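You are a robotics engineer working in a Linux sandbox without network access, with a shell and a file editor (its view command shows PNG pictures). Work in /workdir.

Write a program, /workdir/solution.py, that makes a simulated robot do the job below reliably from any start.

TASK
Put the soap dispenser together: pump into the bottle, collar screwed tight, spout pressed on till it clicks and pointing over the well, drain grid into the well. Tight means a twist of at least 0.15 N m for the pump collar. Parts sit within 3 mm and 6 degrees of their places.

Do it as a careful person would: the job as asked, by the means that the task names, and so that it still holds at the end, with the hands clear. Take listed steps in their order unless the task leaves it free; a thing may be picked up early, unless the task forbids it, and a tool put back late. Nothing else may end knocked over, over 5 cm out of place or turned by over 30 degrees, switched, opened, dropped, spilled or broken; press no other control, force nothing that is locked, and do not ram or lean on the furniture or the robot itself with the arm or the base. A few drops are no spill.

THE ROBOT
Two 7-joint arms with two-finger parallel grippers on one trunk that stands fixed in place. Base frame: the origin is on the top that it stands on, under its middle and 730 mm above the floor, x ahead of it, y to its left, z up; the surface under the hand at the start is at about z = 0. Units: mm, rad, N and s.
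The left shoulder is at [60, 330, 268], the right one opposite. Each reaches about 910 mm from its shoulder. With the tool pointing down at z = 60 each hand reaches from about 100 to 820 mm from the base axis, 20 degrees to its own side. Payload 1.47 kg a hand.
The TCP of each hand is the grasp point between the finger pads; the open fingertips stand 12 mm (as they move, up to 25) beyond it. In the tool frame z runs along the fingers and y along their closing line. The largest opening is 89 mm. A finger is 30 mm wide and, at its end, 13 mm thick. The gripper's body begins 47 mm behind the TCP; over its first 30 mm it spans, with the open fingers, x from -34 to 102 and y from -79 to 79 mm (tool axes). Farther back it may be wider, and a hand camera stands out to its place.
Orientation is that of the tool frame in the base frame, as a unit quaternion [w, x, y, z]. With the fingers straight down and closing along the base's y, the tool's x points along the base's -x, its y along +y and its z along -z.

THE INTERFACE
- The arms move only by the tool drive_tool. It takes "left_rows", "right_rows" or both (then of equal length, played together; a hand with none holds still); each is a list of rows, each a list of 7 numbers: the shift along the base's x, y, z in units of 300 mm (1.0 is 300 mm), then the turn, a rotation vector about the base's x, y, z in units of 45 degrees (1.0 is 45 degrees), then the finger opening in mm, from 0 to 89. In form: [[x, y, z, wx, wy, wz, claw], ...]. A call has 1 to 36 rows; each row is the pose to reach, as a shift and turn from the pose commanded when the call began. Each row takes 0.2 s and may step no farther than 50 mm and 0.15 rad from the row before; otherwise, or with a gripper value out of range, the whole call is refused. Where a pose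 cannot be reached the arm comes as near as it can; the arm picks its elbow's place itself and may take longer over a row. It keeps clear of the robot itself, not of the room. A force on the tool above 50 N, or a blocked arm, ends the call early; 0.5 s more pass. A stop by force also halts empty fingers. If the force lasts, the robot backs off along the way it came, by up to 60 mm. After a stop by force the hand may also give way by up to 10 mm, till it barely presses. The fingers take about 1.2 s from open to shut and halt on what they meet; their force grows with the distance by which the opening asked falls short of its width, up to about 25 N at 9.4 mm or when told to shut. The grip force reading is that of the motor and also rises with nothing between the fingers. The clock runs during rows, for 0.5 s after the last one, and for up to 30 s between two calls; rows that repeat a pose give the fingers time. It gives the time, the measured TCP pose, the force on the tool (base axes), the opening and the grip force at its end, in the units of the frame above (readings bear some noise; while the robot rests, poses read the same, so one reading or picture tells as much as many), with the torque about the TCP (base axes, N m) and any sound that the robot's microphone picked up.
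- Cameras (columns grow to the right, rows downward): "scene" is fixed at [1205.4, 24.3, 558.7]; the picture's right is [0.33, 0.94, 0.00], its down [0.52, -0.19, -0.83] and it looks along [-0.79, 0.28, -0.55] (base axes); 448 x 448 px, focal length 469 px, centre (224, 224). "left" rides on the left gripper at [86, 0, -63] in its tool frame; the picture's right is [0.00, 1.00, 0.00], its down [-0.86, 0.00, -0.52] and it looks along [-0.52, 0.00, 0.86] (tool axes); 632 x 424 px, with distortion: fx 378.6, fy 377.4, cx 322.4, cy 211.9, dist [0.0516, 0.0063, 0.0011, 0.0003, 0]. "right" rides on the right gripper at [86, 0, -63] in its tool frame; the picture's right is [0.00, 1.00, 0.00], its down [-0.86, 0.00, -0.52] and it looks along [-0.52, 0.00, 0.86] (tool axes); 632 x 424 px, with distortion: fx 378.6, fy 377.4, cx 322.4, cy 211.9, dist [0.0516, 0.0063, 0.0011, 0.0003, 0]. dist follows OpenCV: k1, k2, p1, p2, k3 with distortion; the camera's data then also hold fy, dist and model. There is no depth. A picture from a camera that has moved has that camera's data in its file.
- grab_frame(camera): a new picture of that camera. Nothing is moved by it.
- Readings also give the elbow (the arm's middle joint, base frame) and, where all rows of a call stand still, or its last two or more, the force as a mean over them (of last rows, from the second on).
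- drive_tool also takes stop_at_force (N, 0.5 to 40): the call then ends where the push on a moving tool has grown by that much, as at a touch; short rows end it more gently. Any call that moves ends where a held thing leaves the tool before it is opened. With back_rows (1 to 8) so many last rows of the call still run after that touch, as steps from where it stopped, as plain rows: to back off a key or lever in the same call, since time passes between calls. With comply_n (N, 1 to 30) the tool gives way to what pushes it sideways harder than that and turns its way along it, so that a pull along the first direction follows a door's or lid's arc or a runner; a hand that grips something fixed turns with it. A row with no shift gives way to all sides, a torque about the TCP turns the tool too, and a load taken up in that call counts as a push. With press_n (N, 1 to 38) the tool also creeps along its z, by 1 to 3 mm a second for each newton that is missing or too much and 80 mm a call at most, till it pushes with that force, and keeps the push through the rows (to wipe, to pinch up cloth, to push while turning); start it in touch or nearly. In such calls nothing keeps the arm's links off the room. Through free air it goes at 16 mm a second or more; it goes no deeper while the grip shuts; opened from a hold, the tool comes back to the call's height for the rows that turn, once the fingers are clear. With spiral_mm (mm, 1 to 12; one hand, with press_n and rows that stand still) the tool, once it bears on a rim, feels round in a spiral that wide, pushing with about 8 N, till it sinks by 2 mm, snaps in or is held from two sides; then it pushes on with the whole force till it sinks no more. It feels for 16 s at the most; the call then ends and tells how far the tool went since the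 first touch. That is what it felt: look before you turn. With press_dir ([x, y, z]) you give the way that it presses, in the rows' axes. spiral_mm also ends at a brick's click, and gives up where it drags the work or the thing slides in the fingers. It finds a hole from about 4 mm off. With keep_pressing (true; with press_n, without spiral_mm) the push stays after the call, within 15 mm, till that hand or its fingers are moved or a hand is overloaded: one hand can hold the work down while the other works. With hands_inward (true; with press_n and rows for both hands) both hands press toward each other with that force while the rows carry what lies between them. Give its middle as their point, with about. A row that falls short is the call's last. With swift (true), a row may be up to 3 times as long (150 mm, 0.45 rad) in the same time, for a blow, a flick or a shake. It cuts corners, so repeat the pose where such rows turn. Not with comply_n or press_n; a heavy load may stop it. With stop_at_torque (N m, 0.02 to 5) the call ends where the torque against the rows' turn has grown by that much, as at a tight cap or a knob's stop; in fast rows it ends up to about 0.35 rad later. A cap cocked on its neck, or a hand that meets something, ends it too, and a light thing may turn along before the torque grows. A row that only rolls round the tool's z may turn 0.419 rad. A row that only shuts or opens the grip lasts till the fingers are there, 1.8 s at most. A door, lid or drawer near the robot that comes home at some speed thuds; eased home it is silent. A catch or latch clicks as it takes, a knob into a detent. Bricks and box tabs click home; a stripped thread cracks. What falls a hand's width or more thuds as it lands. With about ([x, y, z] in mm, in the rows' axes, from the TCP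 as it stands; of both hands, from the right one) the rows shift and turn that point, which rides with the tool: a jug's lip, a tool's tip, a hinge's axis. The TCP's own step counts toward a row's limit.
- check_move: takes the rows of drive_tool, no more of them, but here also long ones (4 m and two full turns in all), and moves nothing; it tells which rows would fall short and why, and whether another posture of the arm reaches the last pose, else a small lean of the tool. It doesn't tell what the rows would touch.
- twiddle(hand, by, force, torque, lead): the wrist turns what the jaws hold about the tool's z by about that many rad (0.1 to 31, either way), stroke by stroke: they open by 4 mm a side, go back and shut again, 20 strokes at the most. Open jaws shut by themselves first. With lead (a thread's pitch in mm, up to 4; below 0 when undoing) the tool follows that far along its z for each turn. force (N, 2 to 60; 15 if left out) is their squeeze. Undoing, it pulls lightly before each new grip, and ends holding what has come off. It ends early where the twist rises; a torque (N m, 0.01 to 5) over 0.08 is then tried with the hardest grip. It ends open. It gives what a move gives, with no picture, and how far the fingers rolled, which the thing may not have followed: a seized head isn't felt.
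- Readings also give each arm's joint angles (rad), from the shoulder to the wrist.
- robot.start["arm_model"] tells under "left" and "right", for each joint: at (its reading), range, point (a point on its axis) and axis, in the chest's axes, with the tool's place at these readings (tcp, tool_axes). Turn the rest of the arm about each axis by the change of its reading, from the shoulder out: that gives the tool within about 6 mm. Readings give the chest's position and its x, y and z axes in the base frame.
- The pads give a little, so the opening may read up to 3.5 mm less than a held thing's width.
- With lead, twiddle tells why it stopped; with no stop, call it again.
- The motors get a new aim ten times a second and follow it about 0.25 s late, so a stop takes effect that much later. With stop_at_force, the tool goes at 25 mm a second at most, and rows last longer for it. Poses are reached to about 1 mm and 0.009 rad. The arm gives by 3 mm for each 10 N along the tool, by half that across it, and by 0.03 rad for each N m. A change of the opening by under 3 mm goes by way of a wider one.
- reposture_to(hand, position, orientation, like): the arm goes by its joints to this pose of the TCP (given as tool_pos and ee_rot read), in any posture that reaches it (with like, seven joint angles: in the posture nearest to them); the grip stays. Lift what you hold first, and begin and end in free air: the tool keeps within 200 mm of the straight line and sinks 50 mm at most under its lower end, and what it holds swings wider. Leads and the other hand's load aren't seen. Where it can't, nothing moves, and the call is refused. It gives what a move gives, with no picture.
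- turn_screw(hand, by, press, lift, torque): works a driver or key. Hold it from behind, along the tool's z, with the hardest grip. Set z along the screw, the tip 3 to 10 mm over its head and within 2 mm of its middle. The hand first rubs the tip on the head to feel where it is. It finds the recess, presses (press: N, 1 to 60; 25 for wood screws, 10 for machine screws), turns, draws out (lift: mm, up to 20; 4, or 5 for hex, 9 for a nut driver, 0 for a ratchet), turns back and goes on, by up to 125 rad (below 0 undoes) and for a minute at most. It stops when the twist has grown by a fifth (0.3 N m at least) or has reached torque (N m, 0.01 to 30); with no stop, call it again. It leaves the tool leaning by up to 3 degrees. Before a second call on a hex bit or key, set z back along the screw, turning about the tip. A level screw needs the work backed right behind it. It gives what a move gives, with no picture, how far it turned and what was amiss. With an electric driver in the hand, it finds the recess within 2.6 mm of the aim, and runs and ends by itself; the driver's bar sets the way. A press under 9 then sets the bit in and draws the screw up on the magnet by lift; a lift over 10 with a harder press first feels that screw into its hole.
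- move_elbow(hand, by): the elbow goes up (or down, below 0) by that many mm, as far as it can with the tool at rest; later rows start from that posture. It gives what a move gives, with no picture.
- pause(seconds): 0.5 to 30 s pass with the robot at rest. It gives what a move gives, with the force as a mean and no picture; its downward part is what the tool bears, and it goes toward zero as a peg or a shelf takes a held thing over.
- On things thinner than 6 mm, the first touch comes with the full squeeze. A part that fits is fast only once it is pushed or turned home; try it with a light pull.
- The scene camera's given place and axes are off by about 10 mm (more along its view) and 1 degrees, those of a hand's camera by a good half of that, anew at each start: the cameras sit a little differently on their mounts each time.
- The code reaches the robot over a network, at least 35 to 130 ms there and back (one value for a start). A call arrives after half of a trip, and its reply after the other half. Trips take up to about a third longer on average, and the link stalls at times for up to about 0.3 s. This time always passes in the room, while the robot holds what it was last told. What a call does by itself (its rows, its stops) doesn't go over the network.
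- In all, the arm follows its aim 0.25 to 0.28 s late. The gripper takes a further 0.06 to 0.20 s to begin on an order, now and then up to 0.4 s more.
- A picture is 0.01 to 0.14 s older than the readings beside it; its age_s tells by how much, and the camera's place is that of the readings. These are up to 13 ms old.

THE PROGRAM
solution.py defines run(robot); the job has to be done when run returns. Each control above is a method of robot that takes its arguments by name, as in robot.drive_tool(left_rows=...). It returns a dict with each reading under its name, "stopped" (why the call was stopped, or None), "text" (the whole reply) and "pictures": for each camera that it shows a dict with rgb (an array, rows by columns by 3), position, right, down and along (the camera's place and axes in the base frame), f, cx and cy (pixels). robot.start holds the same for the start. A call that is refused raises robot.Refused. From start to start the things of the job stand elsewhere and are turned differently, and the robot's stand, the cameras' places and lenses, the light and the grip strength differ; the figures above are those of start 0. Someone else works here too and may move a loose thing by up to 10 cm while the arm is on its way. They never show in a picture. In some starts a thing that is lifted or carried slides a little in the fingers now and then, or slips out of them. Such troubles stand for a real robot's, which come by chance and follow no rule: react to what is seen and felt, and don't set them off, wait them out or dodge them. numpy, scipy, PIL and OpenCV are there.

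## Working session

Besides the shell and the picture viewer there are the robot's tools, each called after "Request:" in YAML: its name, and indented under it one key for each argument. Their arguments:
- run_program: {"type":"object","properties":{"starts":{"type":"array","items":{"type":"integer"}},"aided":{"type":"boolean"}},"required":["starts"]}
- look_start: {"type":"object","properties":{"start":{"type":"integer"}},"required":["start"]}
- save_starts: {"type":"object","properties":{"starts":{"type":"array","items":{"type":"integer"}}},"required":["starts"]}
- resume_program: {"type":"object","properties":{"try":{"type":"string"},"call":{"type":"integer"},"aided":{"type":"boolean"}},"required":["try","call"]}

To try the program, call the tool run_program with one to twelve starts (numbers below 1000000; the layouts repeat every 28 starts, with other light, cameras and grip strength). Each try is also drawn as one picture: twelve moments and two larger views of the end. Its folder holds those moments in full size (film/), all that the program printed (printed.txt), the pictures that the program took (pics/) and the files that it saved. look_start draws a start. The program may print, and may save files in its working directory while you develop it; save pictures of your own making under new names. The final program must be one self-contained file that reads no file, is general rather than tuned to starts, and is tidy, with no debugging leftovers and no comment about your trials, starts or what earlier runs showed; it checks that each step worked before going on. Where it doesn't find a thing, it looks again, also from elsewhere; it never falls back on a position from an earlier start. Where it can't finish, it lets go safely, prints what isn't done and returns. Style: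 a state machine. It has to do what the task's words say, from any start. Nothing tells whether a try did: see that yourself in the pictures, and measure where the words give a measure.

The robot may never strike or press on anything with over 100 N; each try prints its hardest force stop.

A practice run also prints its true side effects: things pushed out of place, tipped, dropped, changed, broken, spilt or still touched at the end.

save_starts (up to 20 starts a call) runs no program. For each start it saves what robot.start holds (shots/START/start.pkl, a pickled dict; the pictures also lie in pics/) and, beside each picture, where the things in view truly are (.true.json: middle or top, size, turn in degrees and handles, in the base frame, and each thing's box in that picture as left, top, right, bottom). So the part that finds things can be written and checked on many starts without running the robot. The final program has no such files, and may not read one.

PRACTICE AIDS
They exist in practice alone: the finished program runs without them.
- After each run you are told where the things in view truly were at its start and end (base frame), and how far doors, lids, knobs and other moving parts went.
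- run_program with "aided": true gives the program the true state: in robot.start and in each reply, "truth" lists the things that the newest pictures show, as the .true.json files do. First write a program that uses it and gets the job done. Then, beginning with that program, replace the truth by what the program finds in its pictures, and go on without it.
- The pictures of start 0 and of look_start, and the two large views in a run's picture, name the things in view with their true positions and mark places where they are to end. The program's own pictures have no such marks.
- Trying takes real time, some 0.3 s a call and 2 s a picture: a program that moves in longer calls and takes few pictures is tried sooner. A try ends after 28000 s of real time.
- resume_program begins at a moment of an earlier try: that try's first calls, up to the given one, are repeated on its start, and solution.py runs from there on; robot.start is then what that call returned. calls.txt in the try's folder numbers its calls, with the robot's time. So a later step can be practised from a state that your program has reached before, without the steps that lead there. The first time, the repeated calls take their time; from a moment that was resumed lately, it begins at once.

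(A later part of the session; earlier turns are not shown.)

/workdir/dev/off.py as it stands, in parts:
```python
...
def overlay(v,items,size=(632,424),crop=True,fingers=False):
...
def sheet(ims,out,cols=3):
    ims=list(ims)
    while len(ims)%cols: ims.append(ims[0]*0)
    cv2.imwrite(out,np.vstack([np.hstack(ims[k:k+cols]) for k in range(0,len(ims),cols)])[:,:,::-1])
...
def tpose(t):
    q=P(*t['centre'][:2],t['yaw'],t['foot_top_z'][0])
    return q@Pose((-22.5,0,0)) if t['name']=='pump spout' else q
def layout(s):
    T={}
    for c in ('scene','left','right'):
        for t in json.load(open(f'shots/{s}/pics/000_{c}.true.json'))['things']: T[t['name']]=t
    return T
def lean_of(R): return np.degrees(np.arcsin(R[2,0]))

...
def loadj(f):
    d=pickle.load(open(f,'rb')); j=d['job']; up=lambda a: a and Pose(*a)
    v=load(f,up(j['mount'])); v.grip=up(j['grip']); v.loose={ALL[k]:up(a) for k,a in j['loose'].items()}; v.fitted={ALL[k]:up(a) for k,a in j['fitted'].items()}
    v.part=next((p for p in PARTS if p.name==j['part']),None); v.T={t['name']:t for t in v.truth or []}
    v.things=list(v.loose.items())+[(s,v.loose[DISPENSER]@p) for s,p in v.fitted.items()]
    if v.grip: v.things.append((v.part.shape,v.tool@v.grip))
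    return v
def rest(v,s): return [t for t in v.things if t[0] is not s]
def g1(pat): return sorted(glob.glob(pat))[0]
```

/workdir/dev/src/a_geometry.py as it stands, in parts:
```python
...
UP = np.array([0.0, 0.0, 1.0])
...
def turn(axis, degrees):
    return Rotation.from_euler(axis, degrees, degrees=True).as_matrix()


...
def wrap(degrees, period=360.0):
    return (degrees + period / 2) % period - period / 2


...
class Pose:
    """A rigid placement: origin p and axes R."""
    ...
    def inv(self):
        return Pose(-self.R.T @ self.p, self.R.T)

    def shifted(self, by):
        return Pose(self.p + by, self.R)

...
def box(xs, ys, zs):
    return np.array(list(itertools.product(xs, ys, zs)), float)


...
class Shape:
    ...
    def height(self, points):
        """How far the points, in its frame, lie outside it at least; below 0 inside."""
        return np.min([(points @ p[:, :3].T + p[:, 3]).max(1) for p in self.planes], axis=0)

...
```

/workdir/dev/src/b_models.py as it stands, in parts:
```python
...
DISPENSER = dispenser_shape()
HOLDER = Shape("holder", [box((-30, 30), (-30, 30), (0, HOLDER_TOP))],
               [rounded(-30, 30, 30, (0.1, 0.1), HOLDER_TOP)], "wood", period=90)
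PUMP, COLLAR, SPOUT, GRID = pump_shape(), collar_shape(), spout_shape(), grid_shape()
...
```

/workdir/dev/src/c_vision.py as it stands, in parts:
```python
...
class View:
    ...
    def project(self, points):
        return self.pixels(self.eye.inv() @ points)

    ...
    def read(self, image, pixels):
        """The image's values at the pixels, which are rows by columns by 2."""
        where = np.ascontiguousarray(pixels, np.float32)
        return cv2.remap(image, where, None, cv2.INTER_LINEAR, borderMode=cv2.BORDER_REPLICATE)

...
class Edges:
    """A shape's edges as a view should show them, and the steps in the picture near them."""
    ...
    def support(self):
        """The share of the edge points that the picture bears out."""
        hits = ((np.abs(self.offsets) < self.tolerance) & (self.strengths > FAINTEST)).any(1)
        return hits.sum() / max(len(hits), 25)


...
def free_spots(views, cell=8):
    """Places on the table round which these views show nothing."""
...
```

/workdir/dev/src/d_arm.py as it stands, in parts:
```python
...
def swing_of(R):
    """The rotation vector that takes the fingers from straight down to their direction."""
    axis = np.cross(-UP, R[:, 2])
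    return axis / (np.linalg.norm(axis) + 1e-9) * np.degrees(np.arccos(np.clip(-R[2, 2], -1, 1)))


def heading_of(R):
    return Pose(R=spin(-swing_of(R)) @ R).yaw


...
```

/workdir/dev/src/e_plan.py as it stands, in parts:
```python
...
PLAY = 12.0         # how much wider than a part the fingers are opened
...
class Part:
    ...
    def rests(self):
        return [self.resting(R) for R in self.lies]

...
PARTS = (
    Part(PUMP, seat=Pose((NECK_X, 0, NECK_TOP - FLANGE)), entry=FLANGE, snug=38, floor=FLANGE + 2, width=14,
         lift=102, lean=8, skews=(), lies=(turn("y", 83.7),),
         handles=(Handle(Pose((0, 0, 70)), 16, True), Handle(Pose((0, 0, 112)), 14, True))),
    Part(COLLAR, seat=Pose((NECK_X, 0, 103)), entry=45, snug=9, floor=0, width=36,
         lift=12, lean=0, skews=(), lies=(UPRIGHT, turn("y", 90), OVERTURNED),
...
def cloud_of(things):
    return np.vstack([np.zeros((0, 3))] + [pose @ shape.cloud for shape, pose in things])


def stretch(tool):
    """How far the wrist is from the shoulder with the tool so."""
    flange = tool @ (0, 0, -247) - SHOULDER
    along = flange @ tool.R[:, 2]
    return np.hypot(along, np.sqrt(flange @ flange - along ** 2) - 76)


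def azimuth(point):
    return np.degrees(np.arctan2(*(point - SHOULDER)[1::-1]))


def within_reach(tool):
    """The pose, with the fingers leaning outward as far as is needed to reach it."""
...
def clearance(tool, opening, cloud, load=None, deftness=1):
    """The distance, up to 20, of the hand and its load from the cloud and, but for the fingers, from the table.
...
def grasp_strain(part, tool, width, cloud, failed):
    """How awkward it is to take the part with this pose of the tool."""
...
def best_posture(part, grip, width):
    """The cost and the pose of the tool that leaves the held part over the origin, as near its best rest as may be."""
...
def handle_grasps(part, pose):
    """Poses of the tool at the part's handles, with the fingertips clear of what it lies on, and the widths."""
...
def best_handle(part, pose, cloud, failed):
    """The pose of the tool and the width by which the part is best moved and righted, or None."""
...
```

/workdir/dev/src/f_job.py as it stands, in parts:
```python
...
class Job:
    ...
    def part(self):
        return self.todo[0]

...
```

```bash
cd /workdir; grep -n "fit .* TRUE\|FORCED\|== drag\|== lay\|SETB\|held" runs/024_start25/log.txt | cut -c1-165 | sed -n 3,200p | grep -v "credit 0.[0-4].*spout\|xxx" | tail -82
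```

```text
348:    fit spout credit 0.52 [547.1   29.93  12.99] yaw 88.4 tilt 90.0  TRUE [597. 637.] z[-10.0, 28.0] yaw 32.0 tilt 90
355:    fit spout credit 0.80 [584.58 614.03  12.99] yaw 32.0 tilt 90.0  TRUE [597. 637.] z[-10.0, 28.0] yaw 32.0 tilt 90
362:    fit spout credit 0.48 [641.59 325.03  32.  ] yaw 81.6 tilt 180.0  TRUE [597. 637.] z[-10.0, 28.0] yaw 32.0 tilt 90
371:    fit spout credit 0.61 [628.62 377.14  20.99] yaw 84.5 tilt 90.0  TRUE [597. 637.] z[-10.0, 28.0] yaw 32.0 tilt 90
378:    fit spout credit 0.54 [547.71  -5.28  12.99] yaw 91.6 tilt 90.0  TRUE [597. 637.] z[-10.0, 28.0] yaw 32.0 tilt 90
385:    fit spout credit 0.53 [ 546.46 -106.44   12.99] yaw -89.1 tilt 90.0  TRUE [597. 637.] z[-10.0, 28.0] yaw 32.0 tilt 90
392:    fit spout credit 0.50 [615.11 326.96  12.99] yaw 72.1 tilt 90.0  TRUE [597. 637.] z[-10.0, 28.0] yaw 32.0 tilt 90
397:    fit spout credit 0.80 [585.62 612.68  12.99] yaw 31.0 tilt 90.0  TRUE [597. 637.] z[-10.0, 28.0] yaw 32.0 tilt 90
400:    fit spout credit 0.72 [585.06 613.6   12.99] yaw 31.8 tilt 90.0  TRUE [597. 637.] z[-10.0, 28.0] yaw 32.0 tilt 90
404:== lay_down spout real 1247
411:!! SETBACK the spout was laid down to be taken anew
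434:    fit spout credit 0.91 [679.36 619.27   0.  ] yaw 41.2 tilt 0.0  TRUE [679.28 619.94] z[0.0, 24.0] yaw 42.0 tilt 0
439:    fit spout credit 0.96 [679.47 619.11   0.  ] yaw 41.5 tilt 0.0  TRUE [679.28 619.94] z[0.0, 24.0] yaw 42.0 tilt 0
442:    fit spout credit 0.93 [679.61 619.11   0.  ] yaw 41.5 tilt 0.0  TRUE [679.28 619.94] z[0.0, 24.0] yaw 42.0 tilt 0
451:    held spout credit 0.97 change 0.9 [583.32 288.53 176.35] yaw 81.3 tilt 0.2  TRUE [582.87 288.72] z[176.0, 200.0] yaw 82.0 tilt 0
453:    fit dispenser credit 1.00 [591.29 346.24   0.  ] yaw 81.5 tilt 0.0  TRUE [591. 347.] z[0.0, 105.0] yaw 82.0 tilt 0
456:    held spout credit 0.99 change 0.4 [583.27 288.43 158.  ] yaw 81.5 tilt 0.2  TRUE [582.87 289.72] z[158.0, 182.0] yaw 82.0 tilt 0
458:    fit dispenser credit 0.99 [591.27 346.16   0.  ] yaw 81.6 tilt 0.0  TRUE [591. 347.] z[0.0, 105.0] yaw 82.0 tilt 0
471:    fit dispenser credit 0.98 [590.61 346.37   0.  ] yaw 81.5 tilt 0.0  TRUE [591. 347.] z[0.0, 105.0] yaw 82.0 tilt 0
472:    fit spout credit 0.88 [582.39 289.29 138.46] yaw 82.1 tilt 0.6  TRUE [581.87 289.72] z[138.0, 162.0] yaw 82.0 tilt 0
487:    fit grid credit 0.86 [721.93 447.17   0.  ] yaw 114.3 tilt 0.0  TRUE [721. 447.] z[0.0, 34.0] yaw 114.0 tilt 0
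490:    fit grid credit 0.88 [721.96 447.31   0.  ] yaw 114.4 tilt 0.0  TRUE [721. 447.] z[0.0, 34.0] yaw 114.0 tilt 0
498:FORCED DROP share 0.68 [640.  433.6 108.3]
500:!! SETBACK forced drop
522:    fit grid credit 0.79 [748.99 434.87  31.25] yaw -66.0 tilt 134.0  TRUE [738. 430.] z[-15.0, 55.0] yaw 114.0 tilt 134
529:    fit grid credit 0.26 [511.67 359.66  31.25] yaw 136.1 tilt 134.0  TRUE [738. 430.] z[-15.0, 55.0] yaw 114.0 tilt 134
538:    fit grid credit 0.39 [534.01 105.49  31.88] yaw 89.5 tilt 155.4  TRUE [738. 430.] z[-15.0, 55.0] yaw 114.0 tilt 134
545:    fit grid credit 0.41 [508.07 131.37  31.25] yaw 179.7 tilt 134.0  TRUE [738. 430.] z[-15.0, 55.0] yaw 114.0 tilt 134
552:    fit grid credit 0.44 [638.55 369.97  31.25] yaw 81.5 tilt 134.0  TRUE [738. 430.] z[-15.0, 55.0] yaw 114.0 tilt 134
559:    fit grid credit 0.32 [630.78 420.9   69.88] yaw 85.0 tilt 155.4  TRUE [738. 430.] z[-15.0, 55.0] yaw 114.0 tilt 134
565:    fit grid credit 0.36 [624.98 393.6   31.25] yaw 81.4 tilt 134.0  TRUE [738. 430.] z[-15.0, 55.0] yaw 114.0 tilt 134
567:== drag grid real 2123
573:!! SETBACK the grid was drawn aside to be taken
595:    fit grid credit 0.89 [771.97 405.08  31.88] yaw -68.9 tilt 155.4  TRUE [769. 412.] z[-20.0, 53.0] yaw 111.0 tilt 156
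600:    fit grid credit 0.74 [773.49 402.69  31.88] yaw -68.6 tilt 155.4  TRUE [769. 412.] z[-20.0, 53.0] yaw 111.0 tilt 156
603:    fit grid credit 0.70 [774.64 398.5   31.88] yaw -68.9 tilt 155.4  TRUE [769. 412.] z[-20.0, 53.0] yaw 111.0 tilt 156
607:== lay_down grid real 2221
614:!! SETBACK the grid was laid down to be taken anew
635:    fit grid credit 0.80 [636.65 583.57  -0.2 ] yaw 119.1 tilt 0.0  TRUE [637. 584.] z[0.0, 34.0] yaw 119.0 tilt 0
640:    fit grid credit 0.83 [637.53 583.88  -0.2 ] yaw 119.2 tilt 0.0  TRUE [637. 584.] z[0.0, 34.0] yaw 119.0 tilt 0
643:    fit grid credit 0.87 [637.62 584.1   -0.2 ] yaw 119.2 tilt 0.0  TRUE [637. 584.] z[0.0, 34.0] yaw 119.0 tilt 0
653:    held grid credit 0.87 change 0.9 [601.7  418.97  66.06] yaw 81.4 tilt 0.6  TRUE [601. 419.] z[66.0, 100.0] yaw 81.0 tilt 0
657:    held grid credit 0.85 change 0.3 [596.   383.97  48.36] yaw 81.4 tilt 0.2  TRUE [595. 384.] z[48.0, 82.0] yaw 81.0 tilt 0
659:!! SETBACK the dispenser is not where it was
677:    held grid credit 0.87 change 0.3 [601.29 420.82  66.43] yaw 81.7 tilt 0.4  TRUE [601. 421.] z[66.0, 100.0] yaw 82.0 tilt 0
679:!! SETBACK the dispenser is not where it was
696:    held grid credit 0.86 change 0.2 [600.61 421.08  65.79] yaw 81.5 tilt 0.1  TRUE [600. 422.] z[65.0, 100.0] yaw 82.0 tilt 0
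698:!! SETBACK the dispenser is not where it was
715:    held grid credit 0.87 change 0.4 [600.64 420.79  65.25] yaw 81.4 tilt 0.3  TRUE [600. 421.] z[65.0, 99.0] yaw 82.0 tilt 0
717:!! SETBACK the dispenser is not where it was
729:== lay_down grid real 2410
735:!! SETBACK the grid was laid down to be taken anew
756:    fit grid credit 0.84 [591.74 582.02  -0.2 ] yaw 19.9 tilt 0.0  TRUE [591. 583.] z[0.0, 34.0] yaw 20.0 tilt 0
761:    fit grid credit 0.84 [591.57 581.87  -0.2 ] yaw 19.9 tilt 0.0  TRUE [591. 583.] z[0.0, 34.0] yaw 20.0 tilt 0
764:    fit grid credit 0.86 [591.77 581.83  -0.2 ] yaw 20.0 tilt 0.0  TRUE [591. 583.] z[0.0, 34.0] yaw 20.0 tilt 0
775:    held grid credit 0.86 change 0.8 [601.84 419.08  65.89] yaw 81.2 tilt 0.2  TRUE [601. 419.] z[66.0, 100.0] yaw 81.0 tilt 0
779:    held grid credit 0.86 change 0.2 [596.12 383.86  48.8 ] yaw 81.7 tilt 0.3  TRUE [595. 384.] z[48.0, 83.0] yaw 82.0 tilt 0
781:!! SETBACK the dispenser is not where it was
799:    held grid credit 0.87 change 0.4 [601.7  420.22  65.73] yaw 81.4 tilt 0.1  TRUE [601. 421.] z[65.0, 100.0] yaw 81.0 tilt 0
801:!! SETBACK the dispenser is not where it was
818:    held grid credit 0.86 change 0.2 [600.84 420.2   65.7 ] yaw 81.4 tilt 0.2  TRUE [600. 421.] z[65.0, 100.0] yaw 82.0 tilt 0
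820:!! SETBACK the dispenser is not where it was
837:    held grid credit 0.87 change 0.2 [601.84 419.86  65.56] yaw 81.4 tilt 0.3  TRUE [601. 420.] z[65.0, 100.0] yaw 82.0 tilt 0
839:!! SETBACK the dispenser is not where it was
851:== lay_down grid real 2617
857:!! SETBACK the grid was laid down to be taken anew
878:    fit grid credit 0.79 [592.7  590.15  -0.2 ] yaw -0.2 tilt 0.0  TRUE [592. 590.] z[0.0, 34.0] yaw 0.0 tilt 0
885:    fit grid credit 0.34 [502.72 345.78  31.25] yaw 135.4 tilt 134.0  TRUE [592. 590.] z[0.0, 34.0] yaw 0.0 tilt 0
894:    fit grid credit 0.38 [534.45 105.86  31.88] yaw 89.8 tilt 155.4  TRUE [592. 590.] z[0.0, 34.0] yaw 0.0 tilt 0
901:    fit grid credit 0.38 [514.91  97.57  31.25] yaw 179.5 tilt 134.0  TRUE [592. 590.] z[0.0, 34.0] yaw 0.0 tilt 0
908:    fit grid credit 0.37 [641.33 381.73  31.25] yaw 80.0 tilt 134.0  TRUE [592. 590.] z[0.0, 34.0] yaw 0.0 tilt 0
914:    fit grid credit 0.42 [628.75 397.78  31.25] yaw 82.0 tilt 134.0  TRUE [592. 590.] z[0.0, 34.0] yaw 0.0 tilt 0
919:    fit grid credit 0.82 [592.33 589.78  -0.2 ] yaw -0.1 tilt 0.0  TRUE [592. 590.] z[0.0, 34.0] yaw 0.0 tilt 0
922:    fit grid credit 0.86 [592.41 589.62  -0.2 ] yaw -0.2 tilt 0.0  TRUE [592. 590.] z[0.0, 34.0] yaw 0.0 tilt 0
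934:    held grid credit 0.86 change 0.9 [601.76 419.13  67.27] yaw 81.4 tilt 0.1  TRUE [601. 419.] z[67.0, 101.0] yaw 81.0 tilt 0
938:    held grid credit 0.85 change 0.3 [596.7  383.56  48.87] yaw 81.4 tilt 0.3  TRUE [596. 384.] z[49.0, 83.0] yaw 81.0 tilt 0
940:!! SETBACK the dispenser is not where it was
958:    held grid credit 0.87 change 0.5 [600.69 419.28  66.47] yaw 81.6 tilt 0.2  TRUE [600. 419.] z[66.0, 101.0] yaw 82.0 tilt 0
962:    held grid credit 0.86 change 0.3 [595.45 385.07  48.05] yaw 81.7 tilt 0.1  TRUE [595. 385.] z[48.0, 82.0] yaw 82.0 tilt 0
976:    fit dispenser credit 0.92 [590.9  346.24   0.  ] yaw 81.5 tilt 0.0  TRUE [591. 347.] z[0.0, 105.0] yaw 82.0 tilt 0
977:    fit spout credit 0.89 [582.78 289.68 138.79] yaw 81.7 tilt 1.2  TRUE [581.87 289.72] z[138.0, 162.0] yaw 82.0 tilt 0
979:    fit grid credit 0.95 [596.01 384.62   7.54] yaw 81.8 tilt 0.3  TRUE [596. 385.] z[8.0, 42.0] yaw 82.0 tilt 0
```

```bash
cd /workdir; grep -n "fit .* TRUE\|FORCED\|== lay\|held" runs/024_start27/log.txt | cut -c1-150 | awk '!/credit 0.[0-5]/' | (head -22; echo ...; tail -32); ls runs/024_start27/ | grep pump_search | head -5; ls runs/024_start26/ | grep "search" | sed -n '1,3p;40,42p'
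```

```text
34:    fit pump credit 0.93 [673.23  89.66   6.  ] yaw 20.1 tilt 0.0  TRUE [674.  89.] z[6.0, 139.0] yaw 110.0 tilt 0
37:    fit pump credit 0.96 [673.3   89.83   6.  ] yaw 20.1 tilt 0.0  TRUE [674.  89.] z[6.0, 139.0] yaw 110.0 tilt 0
43:FORCED DROP share 0.31 [646.3 125.6 279. ]
129:    fit pump credit 0.76 [629.3  104.96   3.05] yaw 76.0 tilt 83.7  TRUE [646. 169.] z[-15.0, 36.0] yaw 156.0 tilt 84
201:    fit pump credit 0.75 [629.93 104.1    3.05] yaw 76.8 tilt 83.7  TRUE [646. 169.] z[-15.0, 36.0] yaw 157.0 tilt 84
259:    fit pump credit 0.74 [631.55 104.56   3.05] yaw 78.1 tilt 83.7  TRUE [646. 169.] z[-15.0, 36.0] yaw 158.0 tilt 84
324:    fit pump credit 0.71 [630.07 105.34   3.05] yaw 77.3 tilt 83.7  TRUE [646. 170.] z[-15.0, 36.0] yaw 158.0 tilt 84
461:    fit pump credit 0.78 [631.61 105.24   3.05] yaw 78.1 tilt 83.7  TRUE [646. 170.] z[-15.0, 36.0] yaw 159.0 tilt 84
468:    fit pump credit 0.79 [631.34 105.39   3.05] yaw 78.0 tilt 83.7  TRUE [646. 170.] z[-15.0, 36.0] yaw 159.0 tilt 84
526:    fit pump credit 0.75 [631.44 105.81   3.05] yaw 78.1 tilt 83.7  TRUE [646. 170.] z[-15.0, 36.0] yaw 159.0 tilt 84
591:    fit pump credit 0.81 [629.94 106.09   3.05] yaw 76.9 tilt 83.7  TRUE [646. 170.] z[-15.0, 36.0] yaw 157.0 tilt 84
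649:    fit pump credit 0.75 [631.15 106.03   3.05] yaw 77.7 tilt 83.7  TRUE [646. 171.] z[-15.0, 36.0] yaw 158.0 tilt 84
656:    fit pump credit 0.75 [631.78 105.81   3.05] yaw 77.8 tilt 83.7  TRUE [646. 171.] z[-15.0, 36.0] yaw 158.0 tilt 84
714:    fit pump credit 0.77 [630.53 106.1    3.05] yaw 77.4 tilt 83.7  TRUE [646. 171.] z[-15.0, 36.0] yaw 158.0 tilt 84
779:    fit pump credit 0.76 [629.98 102.88   3.05] yaw 77.4 tilt 83.7  TRUE [646. 168.] z[-15.0, 36.0] yaw 158.0 tilt 83
786:    fit pump credit 0.70 [630.58 102.87   3.05] yaw 77.5 tilt 83.7  TRUE [646. 168.] z[-15.0, 36.0] yaw 158.0 tilt 83
844:    fit pump credit 0.70 [634.67 103.61   3.05] yaw 79.7 tilt 83.7  TRUE [646. 169.] z[-15.0, 36.0] yaw 158.0 tilt 84
909:    fit pump credit 0.73 [631.14 104.58   3.05] yaw 77.9 tilt 83.7  TRUE [646. 169.] z[-15.0, 36.0] yaw 158.0 tilt 84
967:    fit pump credit 0.77 [631.53 104.24   3.05] yaw 77.9 tilt 83.7  TRUE [646. 169.] z[-15.0, 36.0] yaw 158.0 tilt 84
1000:    fit pump credit 0.83 [636.13 108.92   3.05] yaw 80.1 tilt 83.7  TRUE [648. 174.] z[-16.0, 37.0] yaw 165.0 tilt 83
1033:    fit pump credit 0.85 [637.29 109.08   3.05] yaw 80.5 tilt 83.7  TRUE [649. 174.] z[-15.0, 36.0] yaw 166.0 tilt 84
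1066:    fit pump credit 0.73 [638.6  109.47   3.05] yaw 81.7 tilt 83.7  TRUE [649. 175.] z[-15.0, 36.0] yaw 168.0 tilt 84
...
0] yaw 88.0 tilt 1
1869:    held spout credit 0.96 change 0.4 [593.71 201.35 158.07] yaw 87.2 tilt 0.3  TRUE [593.82 200.53] z[158.0, 182.0] yaw 87.0 tilt 1
1871:    fit dispenser credit 1.00 [596.61 259.8    0.  ] yaw 87.3 tilt 0.0  TRUE [597. 260.] z[0.0, 105.0] yaw 87.0 tilt 0
1884:    fit dispenser credit 0.91 [596.42 259.72   0.  ] yaw 87.1 tilt 0.0  TRUE [597. 260.] z[0.0, 105.0] yaw 87.0 tilt 0
1885:    fit spout credit 0.93 [593.3  201.69 138.72] yaw 87.0 tilt 0.5  TRUE [593.82 201.53] z[138.0, 162.0] yaw 87.0 tilt 0
1900:    fit grid credit 0.87 [734.68 357.63   0.  ] yaw 111.1 tilt 0.0  TRUE [735. 358.] z[0.0, 34.0] yaw 111.0 tilt 0
1903:    fit grid credit 0.87 [734.74 357.46   0.  ] yaw 111.2 tilt 0.0  TRUE [735. 358.] z[0.0, 34.0] yaw 111.0 tilt 0
1911:FORCED DROP share 0.40 [680.6 353.1 107.7]
v100_pump_search.pkl
v101_pump_search.pkl
v102_pump_search.pkl
v103_pump_search.pkl
v104_pump_search.pkl
v102_collar_search.pkl
v103_collar_search.pkl
v104_collar_search.pkl
v160_collar_search.pkl
v161_collar_search.pkl
v164_collar_search.pkl
```

```bash
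cd /workdir; ls runs/024_start25/ | grep "grid_align" | tr '\n' ' '; cat > /tmp/v.py <<'EOF'
exec(open('dev/off.py').read())
fs=sorted(glob.glob('runs/024_start25/v*grid_align.pkl'),key=lambda f:int(f.split('/v')[1].split('_')[0])); ims=[]
for f in fs:
    v=loadj(f); e=Edges(v,DISPENSER,v.loose[DISPENSER],rest(v,DISPENSER),3); print(f,len(e.points),'%.2f'%e.support(),e.share_in_view)
for f in (fs[1],fs[2],fs[-1],fs[-2]):
    v=loadj(f); ims.append(overlay(v,[(DISPENSER,v.loose[DISPENSER],rest(v,DISPENSER))],crop=False,fingers=True))
sheet(ims,'dev/a.png',2)
EOF
timeout 300 python /tmp/v.py
```

```text
v129_grid_align.pkl v130_grid_align.pkl v133_grid_align.pkl v136_grid_align.pkl v139_grid_align.pkl v149_grid_align.pkl v150_grid_align.pkl v153_grid_align.pkl v156_grid_align.pkl v159_grid_align.pkl v180_grid_align.pkl v181_grid_align.pkl v184_grid_align.pkl v185_grid_align.pkl runs/024_start25/v129_grid_align.pkl 108 0.83 0.6585365853658537
runs/024_start25/v130_grid_align.pkl 70 0.07 0.45454545454545453
runs/024_start25/v133_grid_align.pkl 107 0.18 0.6604938271604939
runs/024_start25/v136_grid_align.pkl 105 0.19 0.6481481481481481
runs/024_start25/v139_grid_align.pkl 110 0.19 0.6626506024096386
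runs/024_start25/v149_grid_align.pkl 106 0.73 0.6503067484662577
runs/024_start25/v150_grid_align.pkl 73 0.22 0.46496815286624205
runs/024_start25/v153_grid_align.pkl 107 0.22 0.6524390243902439
runs/024_start25/v156_grid_align.pkl 103 0.18 0.639751552795031
runs/024_start25/v159_grid_align.pkl 110 0.18 0.6586826347305389
runs/024_start25/v180_grid_align.pkl 105 0.84 0.65625
runs/024_start25/v181_grid_align.pkl 75 0.24 0.4838709677419355
runs/024_start25/v184_grid_align.pkl 106 0.71 0.654320987654321
runs/024_start25/v185_grid_align.pkl 76 0.32 0.48717948717948717
```

View /workdir/dev/a.png

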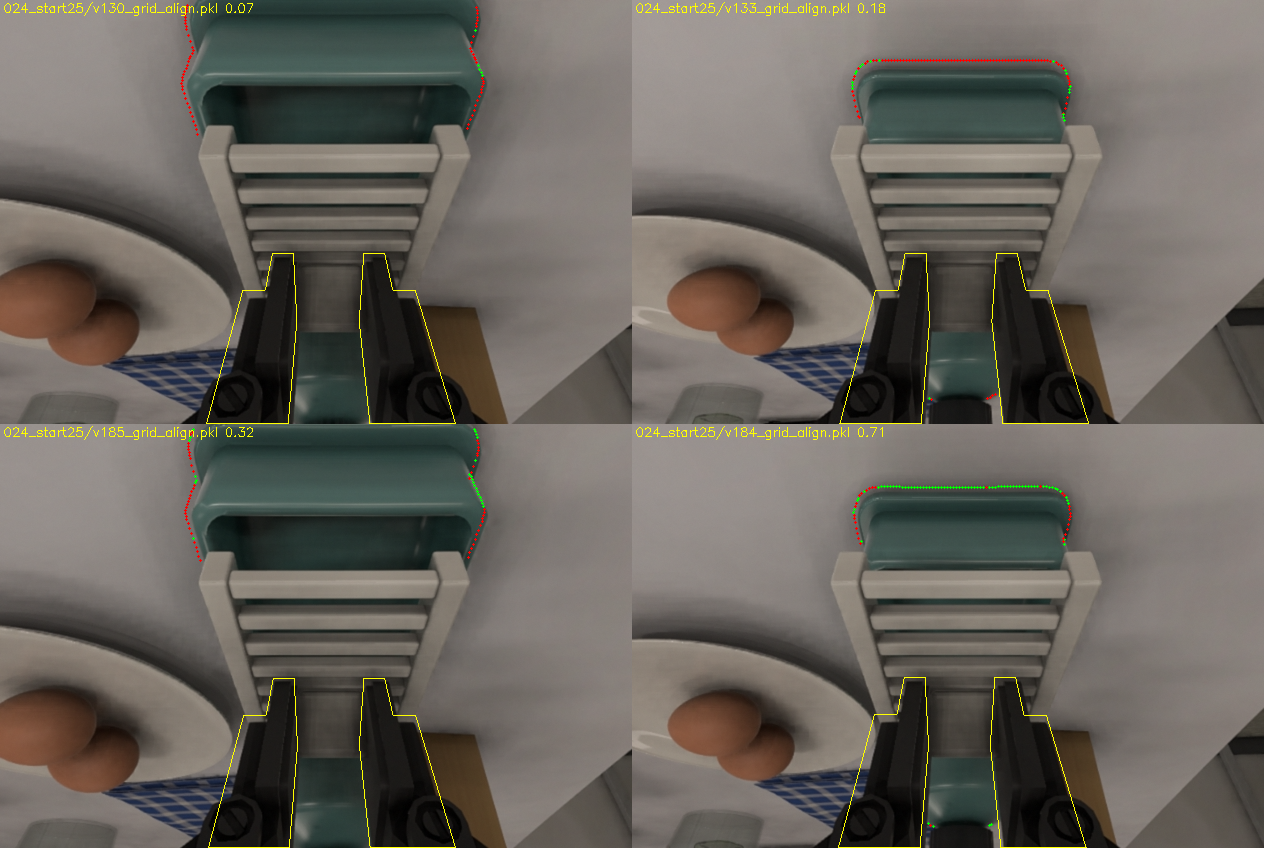

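```bash
cd /workdir; cat > dev/mc.py <<'EOF'
exec(open('dev/off.py').read())
import collections
KEYS=(('dispenser','soap dispenser',DISPENSER),('holder','pump holder',HOLDER),('collar','pump collar',COLLAR),('spout','pump spout',SPOUT),('grid','drain grid',GRID))
LAY={s:layout(s) for s in range(28) if s!=22}
def world(s,k):
    T=LAY[s]; W={n:(sh,tpose(T[q])) for n,q,sh in KEYS}; D=W['dispenser'][1]; part=PARTS[k]
    for p in PARTS[:k]: W[p.name]=(p.shape,D@p.seat)
    home=(W.pop(part.name)[1] if k else W['holder'][1])@part.shape.middle
    return W,D,home
def sample(rng):
    while True:
        s=int(rng.choice(list(LAY))); k=int(rng.integers(4)); part=PARTS[k]; W,D,home=world(s,k)
        for _ in range(50):
            r=int(rng.integers(len(part.rests))); c=home+rng.uniform()*(D@part.seat.p-home)+np.r_[rng.normal(0,35,2),0]
            pose=Pose((*c[:2],0),turn('z',rng.uniform(0,360)))@part.rests[r]; own=pose@part.shape.cloud
            if own[:,0].max()<790 and own[:,0].min()>540 and all(sh.height(w.inv()@own).min()>0.3 and part.shape.height(pose.inv()@w@sh.cloud).min()>0 for sh,w in W.values()): return s,k,r,pose
def spots_of(W,own):
    cells=box(np.arange(600,730,8),np.arange(-100,620,8),[0]); dd=cKDTree(np.vstack([cloud_of(W.values()),own])[:,:2]).query(cells[:,:2])[0]; return cells[dd>65]
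def can(part,pose,cloud):
    own=pose@part.shape.cloud
    return any(grasp_strain(part,t,w,cloud,[])<np.inf and clearance(t,w+5,own)>0.5 for t,w in handle_grasps(part,pose))
EOF
cat > dev/t25.py <<'EOF'
exec(open('dev/mc.py').read())
rng=np.random.default_rng(int(sys.argv[1])); t00=time.time(); R=collections.defaultdict(collections.Counter); hard=[]; tt=[]
while time.time()-t00<float(sys.argv[2]):
    s,k,r,pose=sample(rng); part=PARTS[k]; W,D,_=world(s,k); t=time.time(); ok=can(part,pose,cloud_of(W.values())); tt.append(time.time()-t)
    if ok: R[part.name]['ok']+=1; continue
    hard.append((s,k,r,pose.p,pose.R)); loose=[p.name for p in PARTS[k+1:]]
    free=lambda n: can(part,pose,cloud_of([v for q,v in W.items() if q not in n]))
    R[part.name]['small' if free(loose) else 'holder' if free(['holder']) else 'holder+small' if free(['holder']+loose) else 'disp' if free(list(W)) else 'reach']+=1
for k in R: print(k,dict(R[k]))
print(np.mean(tt),max(tt)); pickle.dump(hard,open('dev/hard%s.pkl'%sys.argv[1],'wb'))
EOF
(timeout 300 python dev/t25.py 1 200 > /tmp/a.txt 2>&1 &  timeout 300 python dev/t25.py 2 200 > /tmp/b.txt 2>&1; wait); cat /tmp/a.txt /tmp/b.txt
cat > /tmp/v.py <<'EOF'
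exec(open('dev/off.py').read())
ims=[]
for f in (g1('runs/024_start27/v101_pump_search.pkl'),g1('runs/024_start27/v103_pump_search.pkl'),g1('runs/024_start26/v103_collar_search.pkl'),g1('runs/024_start26/v2[0-9]_pump_search.pkl')):
    v=loadj(f); ims.append(overlay(v,[],crop=False))
sheet(ims,'dev/a.png',2)
EOF
python /tmp/v.py
```

```text
spout {'ok': 134, 'holder': 17, 'disp': 1}
collar {'ok': 140, 'holder': 18, 'disp': 1}
grid {'ok': 127, 'disp': 10, 'reach': 20}
pump {'ok': 98, 'holder': 42, 'disp': 4, 'small': 7, 'holder+small': 1}
0.20355111322095318 1.8022449016571045
collar {'ok': 142, 'holder': 15, 'disp': 2, 'small': 1}
spout {'holder': 20, 'ok': 119, 'small': 1, 'disp': 1}
grid {'ok': 135, 'reach': 18, 'disp': 10}
pump {'holder': 41, 'ok': 107, 'disp': 5, 'small': 7}
0.20421235912885422 1.6222600936889648
```

View /workdir/dev/a.png

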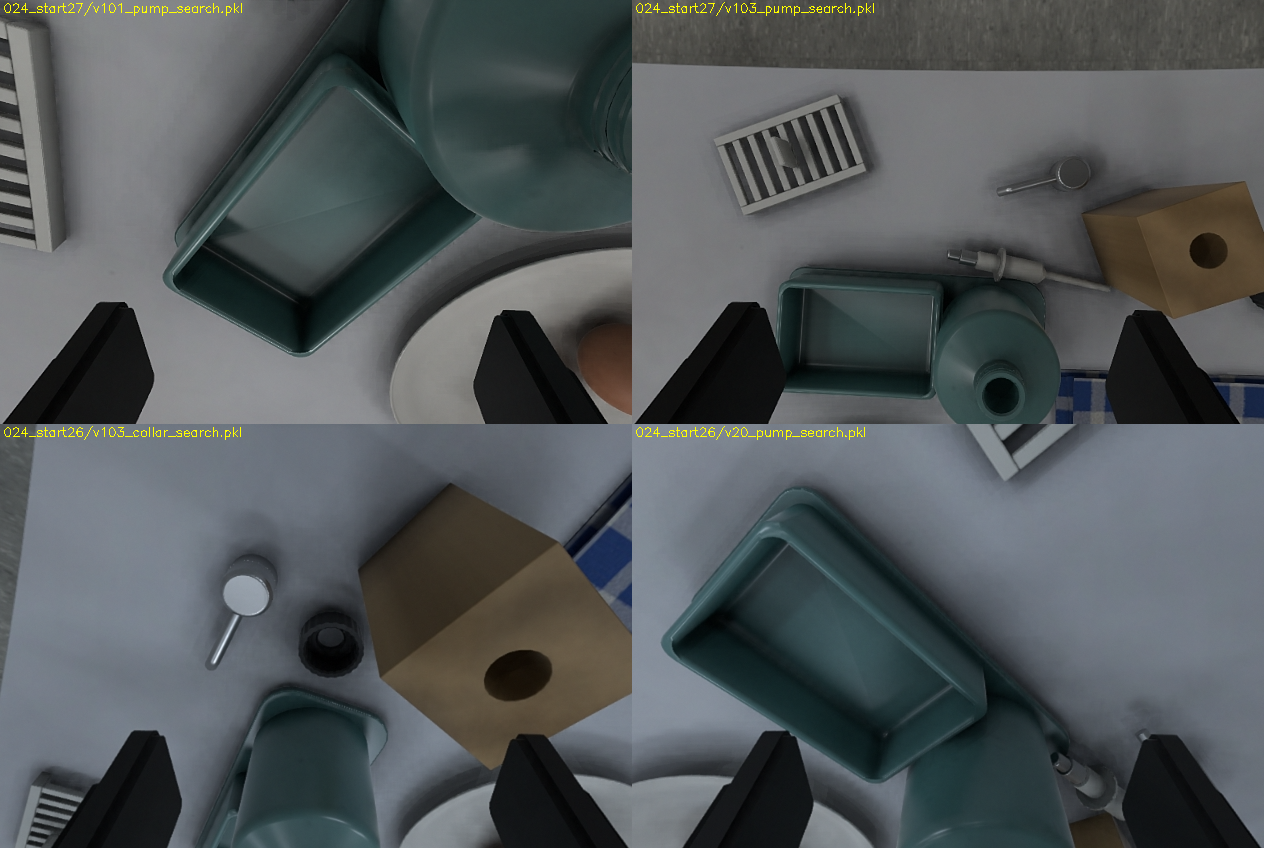

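```bash
cd /workdir; grep -A6 "^== drag" runs/024_start27/log.txt | cut -c1-140 | sed 's/J \[.*//' | grep -v "^--\|SETB" | awk 'NR%6==0 || NR%6==5' | head -40; grep -A6 "^== drag" runs/024_start26/log.txt | cut -c1-140 | sed 's/J \[.*//' | grep -v "^--\|SETB" | awk 'NR%6==0 || NR%6==5' | head -18
```

```text
  #60 drive15 t216 [655.9 203.8  47. ] h-19.8 l-0.2 F [0.5, -0.2, 1.2] Tz 0.01 gap 0.0 17.8 
  #61 drive9 t218 [668.8 225.7  37.4] h-19.9 l-0.1 F [0.13, 0.38, 0.55] Tz 0.0 gap 0.0 18.1 
  #93 drive15 t398 [663.6 202.1  49.2] h-15.6 l12.7 F [1.2, -0.5, 1.6] Tz 0.0 gap 0.0 15.9 
  #94 drive16 t402 [690.9 249.7  27.7] h-15.7 l12.8 F [-0.87, 0.31, 2.22] Tz -0.01 gap 0.0 17.7 
  #140 drive15 t664 [664.5 196.5  49.9] h-36.0 l13.1 F [0.3, 0.3, 0.4] Tz -0.01 gap 0.0 14.4 
  #141 drive16 t668 [691.5 242.7  27.7] h-36.0 l13.0 F [-2.73, -1.59, 4.89] Tz 0.03 gap 0.0 14.4 
  #181 drive15 t894 [664.3 202.7  48.8] h-16.0 l12.9 F [0.6, 0.2, 0.6] Tz 0.05 gap 0.0 18.2 
  #182 drive16 t897 [691.9 250.4  27.7] h-16.0 l12.9 F [-1.78, 0.1, 3.35] Tz 0.03 gap 0.0 17.9 
  #228 drive15 t1159 [662.6 202.4  49.8] h-15.8 l12.9 F [-0.5, 0.0, -0.3] Tz 0.02 gap 0.0 17.3 
  #229 drive16 t1163 [690.  249.2  27.7] h-16.0 l13.0 F [-1.32, -0.07, 2.46] Tz -0.01 gap 0.0 16.5 
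  #275 drive15 t1450 [662.  203.2  49.2] h-16.0 l13.0 F [-0.6, -0.2, 1.0] Tz 0.03 gap 0.2 16.0 
  #276 drive16 t1454 [689.8 251.9  27.7] h-16.0 l13.0 F [-0.83, 0.26, 1.81] Tz 0.0 gap 0.2 18.2 
  #334 drive15 t1826 [662.3 202.   50.6] h-16.1 l13.1 F [-1.0, -0.5, 0.0] Tz 0.01 gap 0.0 15.8 
  #335 drive16 t1830 [690.3 250.2  27.8] h-16.1 l13.1 F [-1.1, -0.23, 2.32] Tz 0.02 gap 0.0 15.6 
  #375 drive15 t2068 [663.9 202.   50.3] h-16.1 l12.7 F [-0.2, -0.5, 0.4] Tz 0.01 gap 0.0 16.6 
  #376 drive16 t2072 [691.2 250.5  27.6] h-16.1 l12.9 F [0.56, 0.39, 1.52] Tz 0.02 gap 0.0 16.4 
  #422 drive15 t2342 [662.4 202.6  50.1] h-15.8 l12.5 F [0.4, 0.6, 0.8] Tz -0.01 gap 0.2 18.0 
  #423 drive16 t2346 [690.  251.   27.7] h-16.0 l12.7 F [-0.25, 0.74, 2.0] Tz 0.01 gap 0.2 18.0 
  #469 drive15 t2626 [663.  202.5  50.3] h-15.7 l12.8 F [0.7, -0.3, 0.6] Tz -0.01 gap 0.0 16.4 
  #470 drive16 t2630 [690.7 250.8  27.8] h-16.0 l12.9 F [-1.25, -0.46, 2.36] Tz 0.0 gap 0.0 16.0 
  #516 drive15 t2916 [656.2 203.8  47.6] h-20.0 l0.3 F [0.2, -0.6, 0.3] Tz -0.01 gap 0.0 17.8 
  #517 drive16 t2920 [683.7 251.4  25.2] h-19.9 l0.2 F [-0.79, -0.01, 2.29] Tz 0.02 gap 0.0 18.0 
  #563 drive15 t3206 [664.6 196.5  49.5] h-35.8 l12.7 F [-0.2, 0.2, -0.3] Tz -0.01 gap 0.0 12.3 
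  #564 drive16 t3210 [691.6 241.6  27.7] h-35.9 l12.9 F [-2.07, -1.64, 5.36] Tz -0.04 gap 0.0 11.8 
  #604 drive15 t3449 [662.2 203.2  49.2] h-15.9 l13.1 F [-0.1, 0.9, 0.9] Tz 0.0 gap 0.0 17.8 
  #605 drive16 t3453 [689.5 251.1  27.7] h-16.0 l13.3 F [-0.16, 0.38, 1.63] Tz -0.01 gap 0.0 17.9 
  #651 drive15 t3728 [662.  202.3  49.1] h-16.2 l12.8 F [-0.2, 0.3, 0.1] Tz -0.02 gap 0.1 15.7 
  #652 drive16 t3732 [689.1 250.1  27.6] h-16.2 l12.8 F [-0.82, 0.19, 2.23] Tz 0.01 gap 0.1 18.0 
  #692 drive15 t3965 [663.3 194.9  52.3] h-17.9 l14.1 F [0.4, 0.1, 0.4] Tz 0.01 gap 0.1 17.6 
  #693 drive16 t3969 [690.2 242.6  31.7] h-17.9 l14.1 F [0.34, 0.3, 0.01] Tz -0.03 gap 0.1 18.0 
  #711 drive15 t4038 [666.7 196.6  50.5] h-55.9 l13.1 F [0.1, -0.7, 0.0] Tz -0.01 gap 0.0 17.8 
  #712 drive16 t4042 [694.9 242.9  27.8] h-56.1 l13.3 F [-1.5, -1.22, 4.2] Tz -0.01 gap 0.0 17.9 
  #730 drive15 t4112 [668.3 198.9  49.6] h-55.9 l12.7 F [0.2, 1.5, 0.5] Tz 0.01 gap 0.1 17.6 
  #731 drive16 t4116 [695.5 244.4  27.5] h-55.9 l12.8 F [-2.11, -1.44, 4.91] Tz 0.0 gap 0.1 18.1 
  #755 drive15 t4223 [668.  199.9  49.1] h-56.0 l13.2 F [0.1, 0.2, 0.9] Tz 0.0 gap 0.2 14.5 
  #756 drive16 t4227 [695.9 246.9  27.9] h-56.0 l13.2 F [-0.31, -0.04, 2.28] Tz 0.02 gap 0.2 14.5 
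  #794 drive15 t4465 [668.1 204.7  49.6] h-35.8 l12.5 F [1.0, -0.1, 0.1] Tz 0.01 gap 0.0 17.6 
  #795 drive16 t4468 [695.1 250.7  27.6] h-36.0 l12.7 F [-2.01, -0.92, 4.46] Tz 0.02 gap 0.0 17.8 
  #813 drive15 t4538 [667.1 206.4  48.7] h-35.7 l12.8 F [-0.7, 0.7, 0.4] Tz 0.01 gap 0.0 17.5 
  #814 drive16 t4542 [694.2 250.7  27.8] h-35.8 l13.0 F [-0.42, -2.73, 4.39] Tz 0.06 gap 0.0 18.0 
  #47 drive15 t136 [687.8 277.1  49.2] h-20.0 l-0.0 F [-1.0, 0.2, 0.2] Tz -0.02 gap 0.1 22.7 
  #48 drive16 t140 [673.4 223.9  49.6] h-20.0 l-0.0 F [0.92, 1.59, 3.69] Tz 0.01 gap 0.1 23.1 
  #74 drive15 t264 [660.6 211.1  52.3] h82.0 l-14.2 F [0.1, -0.7, 0.2] Tz -0.02 gap 0.2 22.2 
  #75 drive16 t268 [675.7 158.1  39. ] h81.8 l-14.4 F [-0.02, 1.75, 3.81] Tz -0.06 gap 0.2 23.2 
  #93 drive15 t347 [652.7 219.6  50.2] h-80.0 l0.1 F [-1.0, -1.1, -0.2] Tz 0.01 gap 0.0 22.1 
  #94 drive9 t349 [671.2 236.   49.7] h-80.0 l0.1 F [0.11, -1.95, 4.48] Tz 0.02 gap 0.0 22.6 
  #112 drive15 t428 [663.2 229.9  50.2] h-79.8 l0.0 F [-0.5, -0.1, 1.3] Tz -0.01 gap 0.0 22.0 
  #113 drive5 t430 [671.5 237.3  50.1] h-79.9 l0.2 F [0.33, -1.6, 3.42] Tz 0.0 gap 0.0 22.1 
  #137 drive15 t540 [670.1 231.7  50.3] h0.1 l-0.3 F [0.6, 0.6, 0.3] Tz -0.01 gap 0.1 22.5 
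  #138 drive6 t542 [673.3 242.9  49.1] h-0.0 l-0.2 F [-0.55, -0.09, 3.42] Tz 0.0 gap 0.1 22.9 
  #162 drive15 t638 [667.9 228.2  50.2] h-80.1 l-0.1 F [0.2, -0.1, 0.2] Tz 0.0 gap 0.0 21.5 
  #163 drive5 t640 [675.3 237.7  49.9] h-80.2 l0.0 F [0.46, -0.49, 3.06] Tz -0.02 gap 0.0 23.2 
  #181 drive15 t716 [665.2 227.4  49.3] h-39.8 l-0.0 F [0.4, 0.0, 0.4] Tz 0.01 gap 0.1 17.7 
  #182 drive9 t719 [671.2 250.9  41.6] h-39.8 l-0.0 F [0.23, 0.12, 0.94] Tz -0.01 gap 0.1 21.9 
  #200 drive15 t793 [658.6 222.   50.1] h60.0 l-0.3 F [-0.2, -0.2, -0.2] Tz 0.0 gap 0.3 21.8 
  #201 drive9 t796 [659.5 197.1  49.8] h60.0 l0.0 F [-0.27, 1.3, 3.71] Tz 0.02 gap 0.3 20.0 
  #219 drive15 t871 [669.2 210.3  50.3] h59.7 l0.0 F [0.0, -0.6, 0.7] Tz -0.02 gap 0.0 23.0 
  #220 drive5 t873 [663.7 201.   50.2] h59.7 l0.2 F [-0.13, 1.45, 3.64] Tz 0.01 gap 0.0 21.9 
```

```bash
cd /workdir; cat > /tmp/v.py <<'EOF'
exec(open('dev/off.py').read())
v=loadj(g1('runs/024_start24/v72_collar_pick.pkl')); part=PARTS[1]; pose=v.loose[COLLAR]; cloud=cloud_of(rest(v,COLLAR))
tool,w=best_handle(part,pose,cloud,[]); grip=tool.inv()@pose; print(tool.p,heading_of(tool.R),lean_of(tool.R),swing_of(tool.R),w)
c,po=best_posture(part,grip,w); print(c,po.p,heading_of(po.R),lean_of(po.R),swing_of(po.R),(po@grip).tilt)
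sp=free_spots([loadj(f) for f in sorted(glob.glob('runs/024_start24/v6[67]_collar_survey.pkl'))]); print(len(sp),sp.min(0),sp.max(0))
for p in ((620,-90,0),(560,600,0),(650,600,0)):
  for h in range(-140,141,40):
    t=Pose(p,turn('z',h))@po; way=[t, within_reach(t.shifted(50*UP)), within_reach(t@Pose((0,0,-35)))]
    print(p,h,[round(stretch(x)) for x in way],round(wrap(heading_of(t.R)-azimuth(t.p))),[round(clearance(x,w+PLAY,cloud,deftness=3),1) for x in way])
EOF
python /tmp/v.py
```

```text
[641.07 -74.24  29.2 ] -16.148261837547345 54.00000000000001 [-15.02 -51.87   0.  ] 36
208.79383184956006 [20.95 -0.   31.15] 0.0 -35.99999999999999 [ 0. 36. -0.] 90.00000000000001
15 [720. -26.   0.] [736. 230.   0.]
(620, -90, 0) -140 [607, 606, 606] -101 [np.float64(16.1), np.float64(20.0), np.float64(20.0)]
(620, -90, 0) -100 [718, 628, 632] -62 [np.float64(16.1), np.float64(20.0), np.float64(20.0)]
(620, -90, 0) -60 [792, 630, 632] -22 [np.float64(16.1), np.float64(20.0), np.float64(20.0)]
(620, -90, 0) -20 [798, 634, 628] 16 [np.float64(16.1), np.float64(20.0), np.float64(20.0)]
(620, -90, 0) 20 [734, 633, 631] 55 [np.float64(16.1), np.float64(14.6), np.float64(0.0)]
(620, -90, 0) 60 [625, 624, 627] 95 [np.float64(2.9), np.float64(17.8), np.float64(5.6)]
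(620, -90, 0) 100 [522, 519, 507] 136 [np.float64(0.0), np.float64(0.0), np.float64(0.0)]
(620, -90, 0) 140 [480, 474, 455] 177 [np.float64(14.9), np.float64(20.0), np.float64(14.9)]
(560, 600, 0) -140 [353, 345, 328] -168 [np.float64(16.1), np.float64(20.0), np.float64(20.0)]
(560, 600, 0) -100 [412, 409, 402] -127 [np.float64(16.1), np.float64(20.0), np.float64(20.0)]
(560, 600, 0) -60 [522, 522, 529] -86 [np.float64(16.1), np.float64(20.0), np.float64(20.0)]
(560, 600, 0) -20 [623, 624, 632] -47 [np.float64(9.2), np.float64(20.0), np.float64(20.0)]
(560, 600, 0) 20 [671, 631, 632] -8 [np.float64(16.1), np.float64(20.0), np.float64(20.0)]
(560, 600, 0) 60 [651, 628, 629] 31 [np.float64(16.1), np.float64(20.0), np.float64(20.0)]
(560, 600, 0) 100 [569, 569, 580] 70 [np.float64(16.1), np.float64(20.0), np.float64(20.0)]
(560, 600, 0) 140 [456, 454, 453] 110 [np.float64(16.1), np.float64(20.0), np.float64(20.0)]
(650, 600, 0) -140 [434, 428, 411] -164 [np.float64(16.1), np.float64(20.0), np.float64(20.0)]
(650, 600, 0) -100 [499, 497, 490] -123 [np.float64(12.0), np.float64(20.0), np.float64(12.1)]
(650, 600, 0) -60 [611, 611, 618] -83 [np.float64(0.0), np.float64(20.0), np.float64(20.0)]
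(650, 600, 0) -20 [709, 629, 628] -43 [np.float64(16.1), np.float64(20.0), np.float64(20.0)]
(650, 600, 0) 20 [753, 632, 633] -4 [np.float64(16.1), np.float64(20.0), np.float64(20.0)]
(650, 600, 0) 60 [725, 635, 634] 34 [np.float64(16.1), np.float64(20.0), np.float64(20.0)]
(650, 600, 0) 100 [636, 629, 631] 74 [np.float64(16.1), np.float64(20.0), np.float64(20.0)]
(650, 600, 0) 140 [523, 521, 518] 114 [np.float64(16.1), np.float64(20.0), np.float64(20.0)]
```

```bash
cd /workdir; cat > /tmp/v.py <<'EOF'
exec(open('dev/off.py').read())
ims=[]
for run,pat in (('024_start24','v6[67]_collar_survey'),('024_start26','v0[78]*survey'),('024_start25','v0[78]*survey')):
    fs=sorted(glob.glob('runs/%s/%s.pkl'%(run,pat))); vs=[loadj(f) for f in fs]; sp=free_spots(vs); print(fs,len(sp))
    for v in vs:
        im=v.raw.copy(); im[v.bare>0,1]=np.minimum(im[v.bare>0,1].astype(int)+50,255)
        for p in v.project(sp): cv2.circle(im,(int(p[0]),int(p[1])),1,(255,0,0),-1)
        ims.append(cv2.resize(im,(500,336)))
sheet(ims,'dev/a.png',2)
EOF
python /tmp/v.py; ls runs/024_start24 | grep survey | tr '\n' ' '
```

```text
['runs/024_start24/v66_collar_survey.pkl', 'runs/024_start24/v67_collar_survey.pkl'] 15
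['runs/024_start26/v07_pump_survey.pkl', 'runs/024_start26/v08_pump_survey.pkl'] 362
[] 0
v07_pump_survey.pkl v08_pump_survey.pkl v11_pump_survey.pkl v12_pump_survey.pkl v18_pump_survey.pkl v19_pump_survey.pkl v45_collar_survey.pkl v46_collar_survey.pkl v49_collar_survey.pkl v50_collar_survey.pkl v59_collar_survey.pkl v60_collar_survey.pkl v66_collar_survey.pkl v67_collar_survey.pkl 
```

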